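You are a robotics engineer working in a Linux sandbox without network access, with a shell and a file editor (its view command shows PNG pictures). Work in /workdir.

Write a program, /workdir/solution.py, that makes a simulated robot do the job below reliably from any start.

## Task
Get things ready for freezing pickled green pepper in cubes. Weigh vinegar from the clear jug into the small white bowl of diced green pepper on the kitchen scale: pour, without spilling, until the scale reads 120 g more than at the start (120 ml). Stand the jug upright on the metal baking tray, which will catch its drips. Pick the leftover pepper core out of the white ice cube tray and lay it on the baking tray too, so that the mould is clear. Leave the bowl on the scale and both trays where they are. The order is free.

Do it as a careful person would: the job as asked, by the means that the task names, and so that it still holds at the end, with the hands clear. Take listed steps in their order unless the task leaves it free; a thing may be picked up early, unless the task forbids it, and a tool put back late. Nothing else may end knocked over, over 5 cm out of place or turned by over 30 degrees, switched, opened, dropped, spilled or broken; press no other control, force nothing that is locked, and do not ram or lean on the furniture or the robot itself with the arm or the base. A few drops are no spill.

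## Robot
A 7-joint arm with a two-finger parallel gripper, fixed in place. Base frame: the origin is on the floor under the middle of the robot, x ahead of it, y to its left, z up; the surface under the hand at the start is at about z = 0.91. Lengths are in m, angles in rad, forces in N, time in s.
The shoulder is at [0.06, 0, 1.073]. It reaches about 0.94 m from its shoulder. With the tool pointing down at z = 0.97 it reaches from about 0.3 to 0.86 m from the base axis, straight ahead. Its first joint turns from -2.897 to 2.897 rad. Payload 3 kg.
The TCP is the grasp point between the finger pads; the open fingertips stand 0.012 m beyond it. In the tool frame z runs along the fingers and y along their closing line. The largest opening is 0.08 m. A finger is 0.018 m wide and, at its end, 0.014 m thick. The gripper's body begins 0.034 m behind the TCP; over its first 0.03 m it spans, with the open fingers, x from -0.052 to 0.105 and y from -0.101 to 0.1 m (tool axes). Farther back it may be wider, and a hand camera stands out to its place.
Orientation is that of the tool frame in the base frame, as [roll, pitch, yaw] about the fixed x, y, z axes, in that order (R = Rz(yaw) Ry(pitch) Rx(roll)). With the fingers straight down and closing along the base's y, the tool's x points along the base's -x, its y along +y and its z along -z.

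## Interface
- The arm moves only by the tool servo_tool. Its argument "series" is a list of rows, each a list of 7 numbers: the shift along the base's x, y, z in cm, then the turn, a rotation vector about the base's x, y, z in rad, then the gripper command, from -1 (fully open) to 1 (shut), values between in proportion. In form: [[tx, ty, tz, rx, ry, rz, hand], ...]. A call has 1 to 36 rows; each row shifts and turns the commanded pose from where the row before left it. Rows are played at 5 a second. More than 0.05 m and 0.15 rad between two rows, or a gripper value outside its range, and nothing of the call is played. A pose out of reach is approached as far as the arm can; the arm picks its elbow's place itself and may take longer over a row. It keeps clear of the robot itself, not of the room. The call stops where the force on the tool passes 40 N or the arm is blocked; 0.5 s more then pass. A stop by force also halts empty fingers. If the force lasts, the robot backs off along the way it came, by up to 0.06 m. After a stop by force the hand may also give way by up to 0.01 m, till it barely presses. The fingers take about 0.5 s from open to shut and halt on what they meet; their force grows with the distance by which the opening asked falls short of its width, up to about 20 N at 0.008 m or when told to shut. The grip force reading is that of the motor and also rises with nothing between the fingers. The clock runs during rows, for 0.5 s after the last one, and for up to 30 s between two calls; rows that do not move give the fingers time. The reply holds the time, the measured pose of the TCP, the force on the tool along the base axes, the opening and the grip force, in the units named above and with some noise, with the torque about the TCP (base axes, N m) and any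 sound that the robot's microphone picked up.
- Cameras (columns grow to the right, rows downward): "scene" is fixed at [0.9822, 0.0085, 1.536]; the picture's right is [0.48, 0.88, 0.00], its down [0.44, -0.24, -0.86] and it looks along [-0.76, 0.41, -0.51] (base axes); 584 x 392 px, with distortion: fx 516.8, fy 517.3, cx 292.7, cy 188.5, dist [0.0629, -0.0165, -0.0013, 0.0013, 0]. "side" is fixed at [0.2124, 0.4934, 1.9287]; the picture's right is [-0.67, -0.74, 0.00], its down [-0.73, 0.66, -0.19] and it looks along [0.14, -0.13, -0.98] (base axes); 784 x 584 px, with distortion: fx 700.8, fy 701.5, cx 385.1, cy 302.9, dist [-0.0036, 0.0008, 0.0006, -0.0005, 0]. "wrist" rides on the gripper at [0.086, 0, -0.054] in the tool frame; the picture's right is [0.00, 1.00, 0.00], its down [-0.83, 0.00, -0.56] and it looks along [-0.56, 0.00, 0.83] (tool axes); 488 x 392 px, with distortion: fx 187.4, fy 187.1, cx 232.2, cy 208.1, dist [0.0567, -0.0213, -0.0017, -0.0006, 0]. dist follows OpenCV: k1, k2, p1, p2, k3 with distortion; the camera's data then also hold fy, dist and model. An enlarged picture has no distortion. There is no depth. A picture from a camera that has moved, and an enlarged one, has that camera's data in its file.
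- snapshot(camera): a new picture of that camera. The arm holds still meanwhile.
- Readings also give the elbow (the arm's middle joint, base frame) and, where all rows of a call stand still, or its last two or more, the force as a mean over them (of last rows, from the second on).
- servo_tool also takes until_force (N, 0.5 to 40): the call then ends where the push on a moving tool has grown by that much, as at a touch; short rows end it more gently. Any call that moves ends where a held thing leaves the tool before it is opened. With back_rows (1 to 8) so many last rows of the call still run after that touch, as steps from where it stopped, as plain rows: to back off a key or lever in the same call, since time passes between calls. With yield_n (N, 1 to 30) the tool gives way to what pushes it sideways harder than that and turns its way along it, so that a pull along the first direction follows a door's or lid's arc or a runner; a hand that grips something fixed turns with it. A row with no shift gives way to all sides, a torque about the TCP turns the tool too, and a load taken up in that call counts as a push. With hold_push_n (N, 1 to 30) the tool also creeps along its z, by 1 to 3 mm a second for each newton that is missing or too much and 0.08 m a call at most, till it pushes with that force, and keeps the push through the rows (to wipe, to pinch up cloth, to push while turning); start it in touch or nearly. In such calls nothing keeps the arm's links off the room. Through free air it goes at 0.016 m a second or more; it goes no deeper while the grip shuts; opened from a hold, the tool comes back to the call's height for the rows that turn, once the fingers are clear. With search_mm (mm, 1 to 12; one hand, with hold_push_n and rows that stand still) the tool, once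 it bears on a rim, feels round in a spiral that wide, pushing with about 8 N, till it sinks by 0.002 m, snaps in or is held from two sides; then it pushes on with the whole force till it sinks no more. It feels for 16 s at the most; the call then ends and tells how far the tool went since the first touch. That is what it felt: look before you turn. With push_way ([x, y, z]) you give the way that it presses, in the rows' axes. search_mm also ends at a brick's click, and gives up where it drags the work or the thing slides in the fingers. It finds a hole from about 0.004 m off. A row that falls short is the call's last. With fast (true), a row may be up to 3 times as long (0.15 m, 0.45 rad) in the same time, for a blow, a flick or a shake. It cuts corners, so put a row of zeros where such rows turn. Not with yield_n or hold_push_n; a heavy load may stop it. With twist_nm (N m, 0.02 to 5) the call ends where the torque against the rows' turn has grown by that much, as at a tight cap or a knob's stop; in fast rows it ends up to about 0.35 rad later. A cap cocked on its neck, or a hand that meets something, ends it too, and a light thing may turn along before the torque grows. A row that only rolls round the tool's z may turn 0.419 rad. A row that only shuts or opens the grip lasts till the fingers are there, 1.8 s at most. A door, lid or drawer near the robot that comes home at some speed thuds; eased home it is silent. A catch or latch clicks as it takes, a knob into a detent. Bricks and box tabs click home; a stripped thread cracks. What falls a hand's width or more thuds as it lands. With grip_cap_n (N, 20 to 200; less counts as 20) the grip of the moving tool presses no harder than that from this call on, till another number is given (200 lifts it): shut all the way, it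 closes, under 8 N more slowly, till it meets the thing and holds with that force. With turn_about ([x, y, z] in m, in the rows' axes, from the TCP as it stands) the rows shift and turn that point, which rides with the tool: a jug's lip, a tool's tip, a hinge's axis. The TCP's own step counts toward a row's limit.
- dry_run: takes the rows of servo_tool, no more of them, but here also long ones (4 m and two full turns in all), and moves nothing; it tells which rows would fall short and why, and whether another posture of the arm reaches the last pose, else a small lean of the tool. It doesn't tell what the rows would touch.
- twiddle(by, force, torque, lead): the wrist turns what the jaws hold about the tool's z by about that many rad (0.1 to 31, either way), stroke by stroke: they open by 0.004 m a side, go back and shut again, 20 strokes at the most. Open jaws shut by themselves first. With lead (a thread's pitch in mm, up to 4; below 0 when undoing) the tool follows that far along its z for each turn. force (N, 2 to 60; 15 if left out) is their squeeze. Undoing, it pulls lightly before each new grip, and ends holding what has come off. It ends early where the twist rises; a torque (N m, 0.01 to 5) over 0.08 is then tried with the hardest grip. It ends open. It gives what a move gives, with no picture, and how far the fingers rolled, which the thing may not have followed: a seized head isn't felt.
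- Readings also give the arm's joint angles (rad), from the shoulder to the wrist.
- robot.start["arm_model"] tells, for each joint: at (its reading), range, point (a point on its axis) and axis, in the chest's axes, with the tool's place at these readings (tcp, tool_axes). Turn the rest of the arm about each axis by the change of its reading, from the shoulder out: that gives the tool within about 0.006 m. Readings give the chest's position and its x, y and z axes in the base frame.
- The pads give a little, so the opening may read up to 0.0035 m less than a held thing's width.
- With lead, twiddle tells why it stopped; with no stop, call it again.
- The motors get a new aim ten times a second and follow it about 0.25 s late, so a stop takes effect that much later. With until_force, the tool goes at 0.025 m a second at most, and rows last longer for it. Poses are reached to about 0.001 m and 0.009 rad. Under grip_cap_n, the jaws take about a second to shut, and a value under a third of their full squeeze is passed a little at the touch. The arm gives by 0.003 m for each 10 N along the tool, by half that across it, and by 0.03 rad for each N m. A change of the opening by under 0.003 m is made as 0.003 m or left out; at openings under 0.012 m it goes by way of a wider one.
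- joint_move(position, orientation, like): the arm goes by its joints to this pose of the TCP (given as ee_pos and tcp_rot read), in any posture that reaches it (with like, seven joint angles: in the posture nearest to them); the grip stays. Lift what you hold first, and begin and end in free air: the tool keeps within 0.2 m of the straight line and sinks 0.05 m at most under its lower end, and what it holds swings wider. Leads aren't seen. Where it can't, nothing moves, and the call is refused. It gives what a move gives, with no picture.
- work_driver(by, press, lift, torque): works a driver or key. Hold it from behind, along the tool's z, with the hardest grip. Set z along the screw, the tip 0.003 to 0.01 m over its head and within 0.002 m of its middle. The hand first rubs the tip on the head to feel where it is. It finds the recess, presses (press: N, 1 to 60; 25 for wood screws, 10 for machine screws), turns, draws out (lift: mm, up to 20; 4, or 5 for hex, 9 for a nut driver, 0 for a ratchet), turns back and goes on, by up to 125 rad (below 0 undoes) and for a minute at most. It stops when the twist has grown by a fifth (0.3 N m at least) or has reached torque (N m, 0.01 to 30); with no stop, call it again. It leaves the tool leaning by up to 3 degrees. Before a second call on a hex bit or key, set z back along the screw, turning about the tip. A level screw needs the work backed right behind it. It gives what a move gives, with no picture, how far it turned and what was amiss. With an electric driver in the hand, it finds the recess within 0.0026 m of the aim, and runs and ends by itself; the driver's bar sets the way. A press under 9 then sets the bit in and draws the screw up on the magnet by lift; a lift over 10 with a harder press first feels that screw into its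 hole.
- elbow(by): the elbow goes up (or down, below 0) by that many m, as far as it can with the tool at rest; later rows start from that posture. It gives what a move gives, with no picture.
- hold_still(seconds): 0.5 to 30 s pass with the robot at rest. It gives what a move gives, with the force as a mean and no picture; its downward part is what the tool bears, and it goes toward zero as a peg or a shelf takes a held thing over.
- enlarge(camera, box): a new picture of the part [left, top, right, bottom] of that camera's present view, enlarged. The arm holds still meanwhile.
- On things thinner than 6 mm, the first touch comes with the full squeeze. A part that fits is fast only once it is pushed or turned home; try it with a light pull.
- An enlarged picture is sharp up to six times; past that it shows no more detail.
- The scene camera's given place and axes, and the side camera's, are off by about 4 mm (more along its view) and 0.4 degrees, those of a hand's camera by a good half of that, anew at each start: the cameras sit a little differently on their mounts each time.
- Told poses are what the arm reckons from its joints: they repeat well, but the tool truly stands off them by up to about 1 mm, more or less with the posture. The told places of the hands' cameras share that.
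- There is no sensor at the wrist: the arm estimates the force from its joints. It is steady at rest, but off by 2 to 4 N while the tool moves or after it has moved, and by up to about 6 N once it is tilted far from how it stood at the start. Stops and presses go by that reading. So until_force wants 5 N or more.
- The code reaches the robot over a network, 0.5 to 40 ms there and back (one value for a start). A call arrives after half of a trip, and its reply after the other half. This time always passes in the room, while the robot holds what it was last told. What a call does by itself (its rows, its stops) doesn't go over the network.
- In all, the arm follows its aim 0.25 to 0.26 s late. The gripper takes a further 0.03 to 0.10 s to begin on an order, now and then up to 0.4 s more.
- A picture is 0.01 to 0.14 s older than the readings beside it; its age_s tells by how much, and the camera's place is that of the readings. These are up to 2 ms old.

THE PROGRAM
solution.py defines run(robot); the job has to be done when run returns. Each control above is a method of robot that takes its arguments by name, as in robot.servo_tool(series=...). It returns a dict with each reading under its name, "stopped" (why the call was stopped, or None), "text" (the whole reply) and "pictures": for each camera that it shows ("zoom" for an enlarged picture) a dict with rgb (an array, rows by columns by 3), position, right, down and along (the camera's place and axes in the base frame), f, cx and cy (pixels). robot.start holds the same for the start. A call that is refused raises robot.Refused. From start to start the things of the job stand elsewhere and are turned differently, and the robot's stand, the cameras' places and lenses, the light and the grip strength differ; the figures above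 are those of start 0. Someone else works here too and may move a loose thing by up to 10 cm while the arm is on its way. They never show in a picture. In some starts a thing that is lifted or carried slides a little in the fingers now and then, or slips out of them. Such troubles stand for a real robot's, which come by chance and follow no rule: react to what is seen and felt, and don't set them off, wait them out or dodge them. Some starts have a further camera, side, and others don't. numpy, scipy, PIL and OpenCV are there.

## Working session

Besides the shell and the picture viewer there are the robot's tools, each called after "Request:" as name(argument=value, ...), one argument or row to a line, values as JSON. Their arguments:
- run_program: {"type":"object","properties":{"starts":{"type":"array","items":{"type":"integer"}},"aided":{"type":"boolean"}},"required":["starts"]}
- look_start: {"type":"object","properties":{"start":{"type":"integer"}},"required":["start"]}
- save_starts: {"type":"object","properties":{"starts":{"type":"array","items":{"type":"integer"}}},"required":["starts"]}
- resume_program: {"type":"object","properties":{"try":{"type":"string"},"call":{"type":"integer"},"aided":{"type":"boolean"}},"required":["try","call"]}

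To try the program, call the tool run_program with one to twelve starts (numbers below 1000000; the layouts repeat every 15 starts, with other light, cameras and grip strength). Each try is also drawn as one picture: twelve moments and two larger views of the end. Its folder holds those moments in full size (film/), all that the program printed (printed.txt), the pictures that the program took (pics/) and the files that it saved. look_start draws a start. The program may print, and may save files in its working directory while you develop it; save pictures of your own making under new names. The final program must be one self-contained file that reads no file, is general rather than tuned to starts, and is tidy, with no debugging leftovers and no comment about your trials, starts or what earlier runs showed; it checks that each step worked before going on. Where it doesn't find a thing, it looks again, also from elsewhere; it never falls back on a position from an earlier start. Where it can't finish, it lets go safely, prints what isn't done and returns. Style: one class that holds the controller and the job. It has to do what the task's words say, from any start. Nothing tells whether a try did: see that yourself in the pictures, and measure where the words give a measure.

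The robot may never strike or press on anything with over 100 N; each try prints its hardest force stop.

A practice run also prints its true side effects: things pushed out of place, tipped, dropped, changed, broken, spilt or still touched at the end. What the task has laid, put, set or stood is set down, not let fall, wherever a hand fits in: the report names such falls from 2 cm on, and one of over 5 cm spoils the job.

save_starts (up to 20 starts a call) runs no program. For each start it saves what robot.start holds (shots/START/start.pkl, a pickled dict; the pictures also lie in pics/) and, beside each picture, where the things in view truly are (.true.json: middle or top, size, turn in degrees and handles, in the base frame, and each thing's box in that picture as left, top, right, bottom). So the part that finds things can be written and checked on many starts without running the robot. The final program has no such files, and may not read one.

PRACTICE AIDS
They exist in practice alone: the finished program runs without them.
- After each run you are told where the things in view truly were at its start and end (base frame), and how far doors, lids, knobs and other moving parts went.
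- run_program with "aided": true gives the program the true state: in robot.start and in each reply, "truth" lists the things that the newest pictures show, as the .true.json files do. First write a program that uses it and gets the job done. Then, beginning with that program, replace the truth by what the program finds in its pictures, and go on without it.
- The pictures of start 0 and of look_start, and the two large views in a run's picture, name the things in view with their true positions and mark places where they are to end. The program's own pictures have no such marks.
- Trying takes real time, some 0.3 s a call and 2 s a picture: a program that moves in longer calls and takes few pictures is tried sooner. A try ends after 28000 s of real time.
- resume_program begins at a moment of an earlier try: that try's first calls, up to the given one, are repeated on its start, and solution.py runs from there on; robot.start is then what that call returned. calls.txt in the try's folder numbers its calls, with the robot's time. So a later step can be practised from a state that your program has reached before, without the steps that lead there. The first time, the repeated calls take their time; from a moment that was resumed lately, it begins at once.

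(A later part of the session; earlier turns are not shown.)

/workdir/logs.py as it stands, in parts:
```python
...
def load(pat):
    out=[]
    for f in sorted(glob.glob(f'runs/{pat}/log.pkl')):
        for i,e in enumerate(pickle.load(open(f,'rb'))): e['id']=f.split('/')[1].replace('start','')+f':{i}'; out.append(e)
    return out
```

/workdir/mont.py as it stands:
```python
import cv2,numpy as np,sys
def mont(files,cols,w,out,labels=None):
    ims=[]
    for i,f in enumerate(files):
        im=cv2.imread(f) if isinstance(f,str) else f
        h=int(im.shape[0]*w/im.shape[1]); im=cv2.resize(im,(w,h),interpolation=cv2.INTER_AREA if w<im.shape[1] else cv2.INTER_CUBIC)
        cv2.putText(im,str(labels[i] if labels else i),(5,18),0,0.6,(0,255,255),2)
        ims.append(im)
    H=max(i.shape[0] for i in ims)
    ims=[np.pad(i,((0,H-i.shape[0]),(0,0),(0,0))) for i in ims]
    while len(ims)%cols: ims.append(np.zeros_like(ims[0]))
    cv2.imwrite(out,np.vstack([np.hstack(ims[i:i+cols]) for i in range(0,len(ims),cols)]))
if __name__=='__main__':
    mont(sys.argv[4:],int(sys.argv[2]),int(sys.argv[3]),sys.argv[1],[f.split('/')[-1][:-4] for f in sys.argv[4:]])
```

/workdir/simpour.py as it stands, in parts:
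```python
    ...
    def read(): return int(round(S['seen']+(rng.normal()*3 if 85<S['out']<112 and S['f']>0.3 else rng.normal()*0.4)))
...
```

View /workdir/v/d76.png

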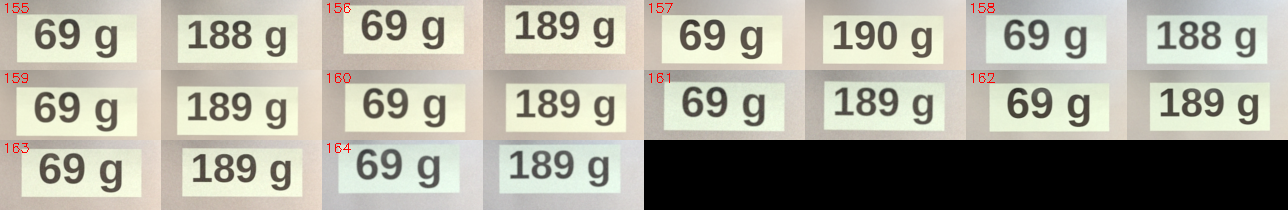

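View /workdir/v/e76.png

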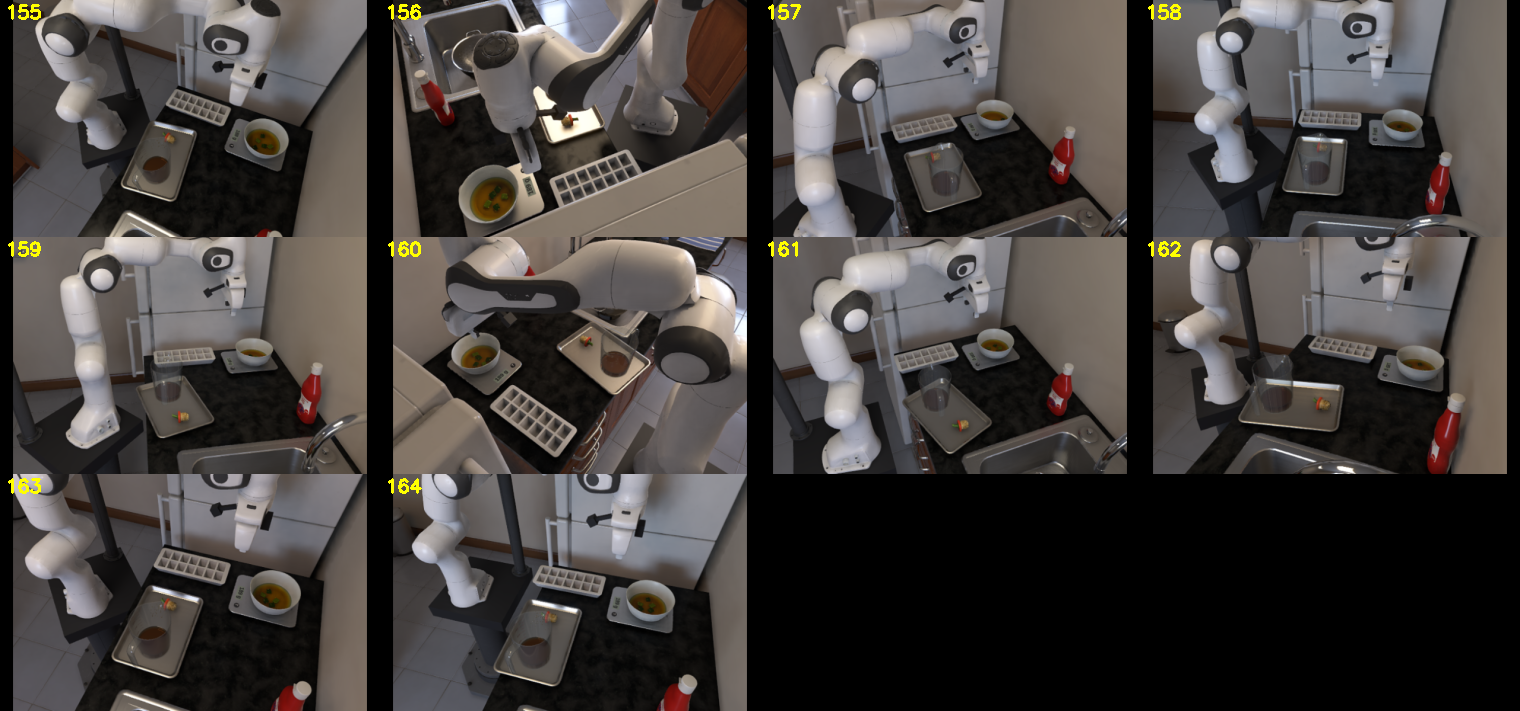

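View /workdir/v/s76.png

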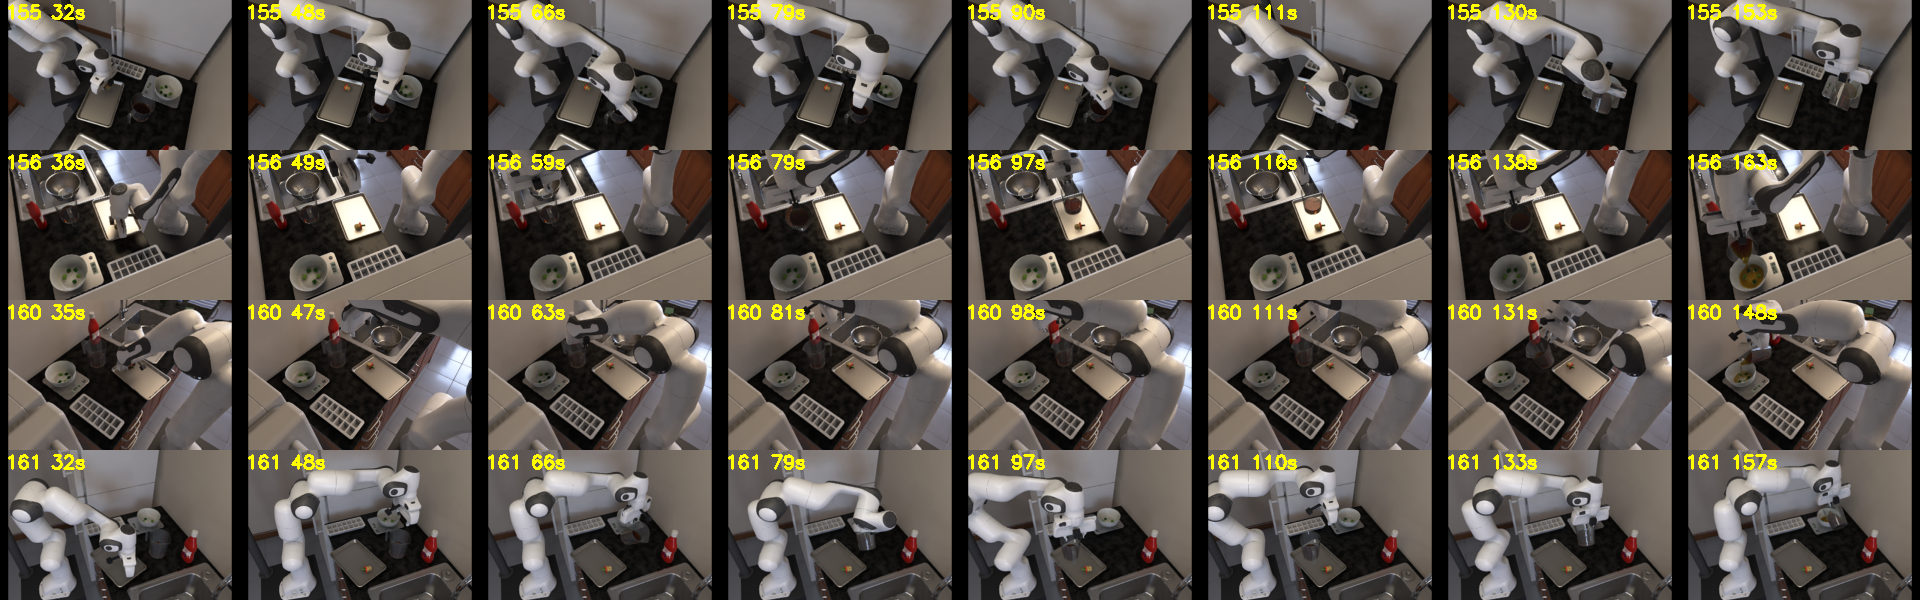

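```bash
cd /workdir && python3 - <<'E'
import cv2,glob,json,numpy as np
from mont import mont
ims=[];labs=[]
for s in (155,160):
    d=f'runs/076_start{s}'; sel=[]
    for f in sorted(glob.glob(d+'/pics/*.json')):
        q=json.load(open(f)); n=int(f.split('/')[-1][:3])
        if 46<n<125 and q['position'][2]<1.35 and q['f']<700 and ('zoom' in f or 'wrist' in f): sel.append(f)
    for f in sel[:12]:
        im=cv2.imread(f[:-5]+'.png'); ims.append((255*(im/255.)**0.7).astype(np.uint8)); labs.append(f"{s} {f.split('/')[-1][:-5]}")
    while len(ims)%6: ims.append(np.zeros_like(ims[0])); labs.append('')
    print(s,open(d+'/calls.txt').read().split('\n')[40:105])
mont(ims,6,260,'v/m.png',labs)
E
```

```text
155 ['41 44.7 s enlarge', '42 45.8 s hold_still', '43 45.8 s enlarge', '44 47.3 s servo_tool', '45 48.0 s servo_tool', '46 48.0 s enlarge', '47 48.3 s snapshot', '48 48.3 s snapshot', '49 48.4 s snapshot', '50 50.0 s dry_run', '51 51.2 s servo_tool', '52 54.8 s servo_tool', '53 55.5 s servo_tool', '54 56.2 s servo_tool', '55 56.2 s enlarge', '56 57.3 s servo_tool', '57 58.0 s servo_tool', '58 58.0 s snapshot', '59 60.4 s servo_tool', '60 62.5 s servo_tool', '61 64.8 s servo_tool', '62 66.4 s servo_tool', '63 67.5 s servo_tool', '64 68.6 s servo_tool', '65 72.2 s servo_tool', '66 72.2 s enlarge', '67 73.9 s servo_tool', '68 73.9 s snapshot', '69 74.2 s enlarge', '70 75.6 s hold_still', '71 75.7 s enlarge', '72 76.7 s hold_still', '73 76.7 s enlarge', '74 78.4 s servo_tool', '75 79.1 s servo_tool', '76 79.1 s enlarge', '77 79.4 s snapshot', '78 79.4 s snapshot', '79 79.4 s snapshot', '80 81.0 s dry_run', '81 81.0 s dry_run', '82 83.6 s servo_tool', '83 84.3 s servo_tool', '84 84.3 s enlarge', '85 85.5 s servo_tool', '86 86.2 s servo_tool', '87 88.3 s servo_tool', '88 89.4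 s servo_tool', '89 90.5 s servo_tool', '90 92.4 s servo_tool', '91 93.8 s servo_tool', '92 94.9 s servo_tool', '93 96.3 s servo_tool', '94 97.4 s servo_tool', '95 100.3 s servo_tool', '96 101.0 s servo_tool', '97 101.0 s enlarge', '98 101.3 s dry_run', '99 104.2 s servo_tool', '100 104.2 s enlarge', '101 105.4 s servo_tool', '102 106.1 s servo_tool', '103 106.1 s snapshot', '104 108.4 s servo_tool', '105 110.8 s servo_tool']
160 ['41 47.4 s snapshot', '42 47.5 s snapshot', '43 50.0 s servo_tool', '44 50.7 s servo_tool', '45 50.8 s enlarge', '46 51.1 s snapshot', '47 51.1 s snapshot', '48 51.1 s snapshot', '49 52.9 s dry_run', '50 52.9 s dry_run', '51 57.2 s servo_tool', '52 57.3 s enlarge', '53 58.6 s servo_tool', '54 59.3 s servo_tool', '55 61.4 s servo_tool', '56 62.6 s servo_tool', '57 63.7 s servo_tool', '58 69.6 s servo_tool', '59 70.9 s servo_tool', '60 72.0 s servo_tool', '61 73.5 s servo_tool', '62 74.6 s servo_tool', '63 76.0 s servo_tool', '64 76.7 s servo_tool', '65 76.7 s enlarge', '66 77.0 s dry_run', '67 80.7 s servo_tool', '68 81.4 s servo_tool', '69 82.2 s servo_tool', '70 82.2 s enlarge', '71 83.4 s servo_tool', '72 84.1 s servo_tool', '73 84.1 s snapshot', '74 86.5 s servo_tool', '75 87.8 s servo_tool', '76 90.1 s servo_tool', '77 91.9 s servo_tool', '78 93.2 s servo_tool', '79 94.3 s servo_tool', '80 97.9 s servo_tool', '81 97.9 s enlarge', '82 100.0 s servo_tool', '83 100.0 s snapshot', '84 100.2 s enlarge', '85 101.7 s hold_still', '86 101.7 s enlarge', '87 102.8 s hold_still', '88 102.8 s enlarge', '89 104.8 s servo_tool', '90 104.8 s enlarge', '91 105.1 s snapshot', '92 105.2 s snapshot', '93 105.2 s snapshot', '94 106.8 s dry_run', '95 110.3 s servo_tool', '96 111.0 s servo_tool', '97 111.0 s enlarge', '98 112.4 s servo_tool', '99 113.2 s servo_tool',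 '100 113.2 s snapshot', '101 115.6 s servo_tool', '102 117.1 s servo_tool', '103 119.5 s servo_tool', '104 122.2 s servo_tool', '105 123.3 s servo_tool']
```

View /workdir/v/m.png

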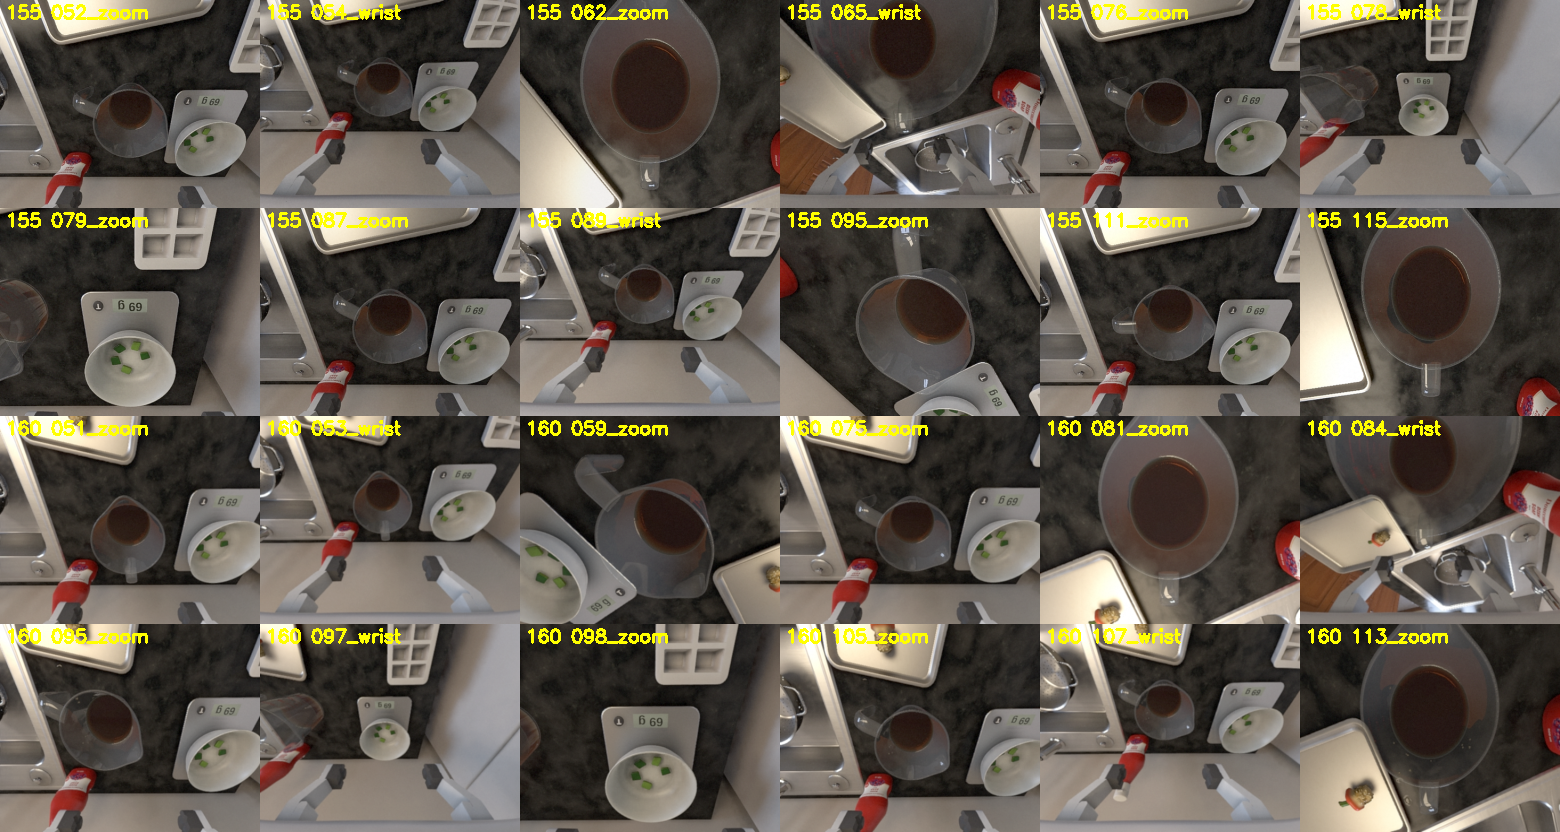

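```bash
cd /workdir/runs/076_start160/pics && python3 - <<'E'
import sys; sys.path.insert(0,'/workdir')
import cv2,numpy as np
from mont import mont
fs=['075_zoom','095_zoom','105_zoom','113_zoom']
mont([(255*(cv2.imread(f+'.png')/255.)**0.7).astype(np.uint8) for f in fs],2,640,'/workdir/v/m.png',fs)
E
cd /workdir; cmp solution.py old/sol_v4.py && echo final
```

```text
final
```

View /workdir/v/m.png

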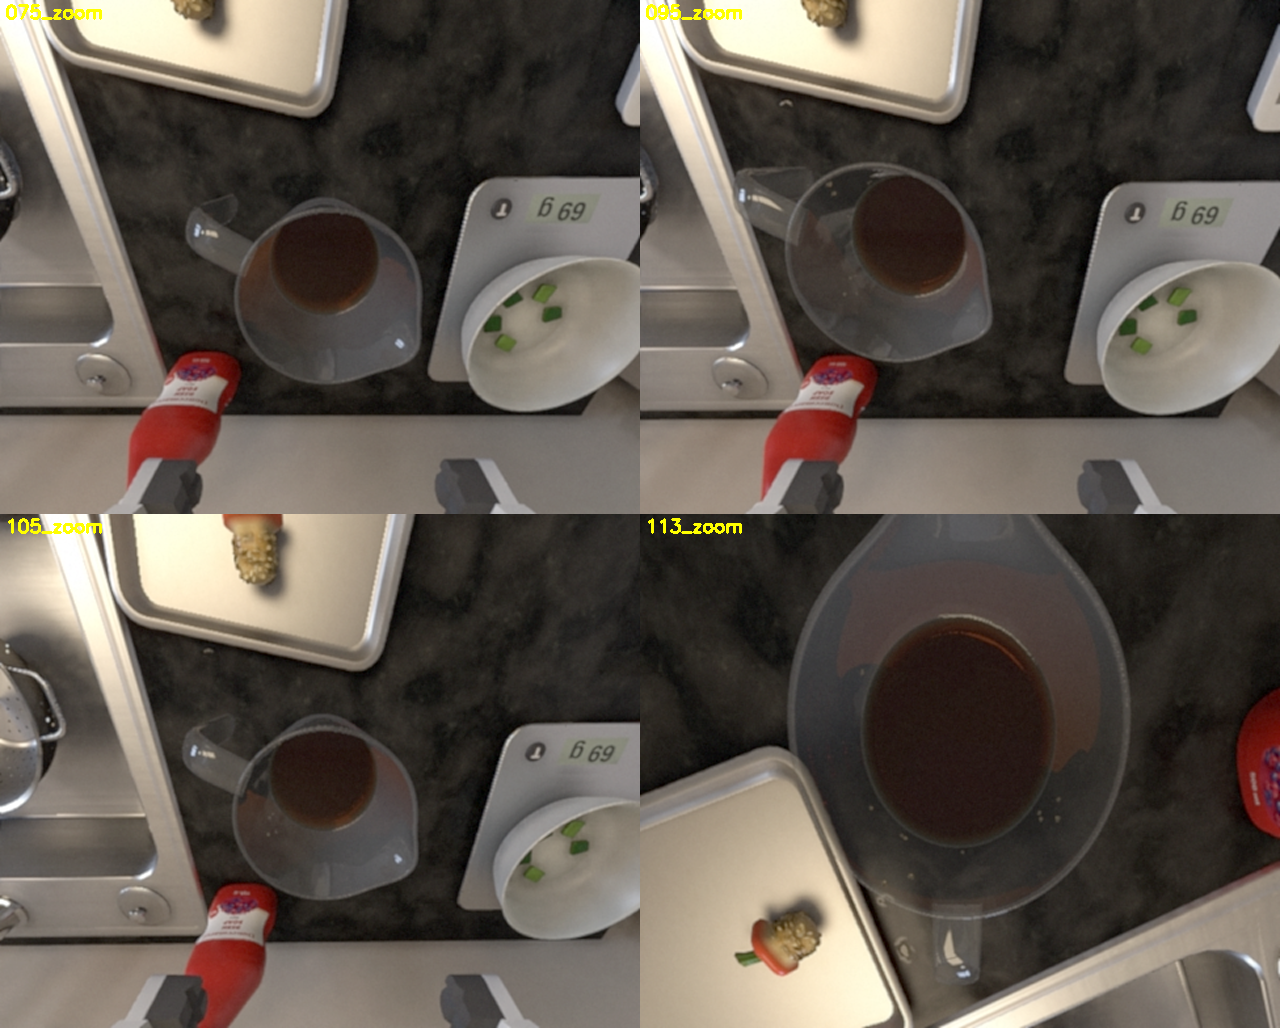

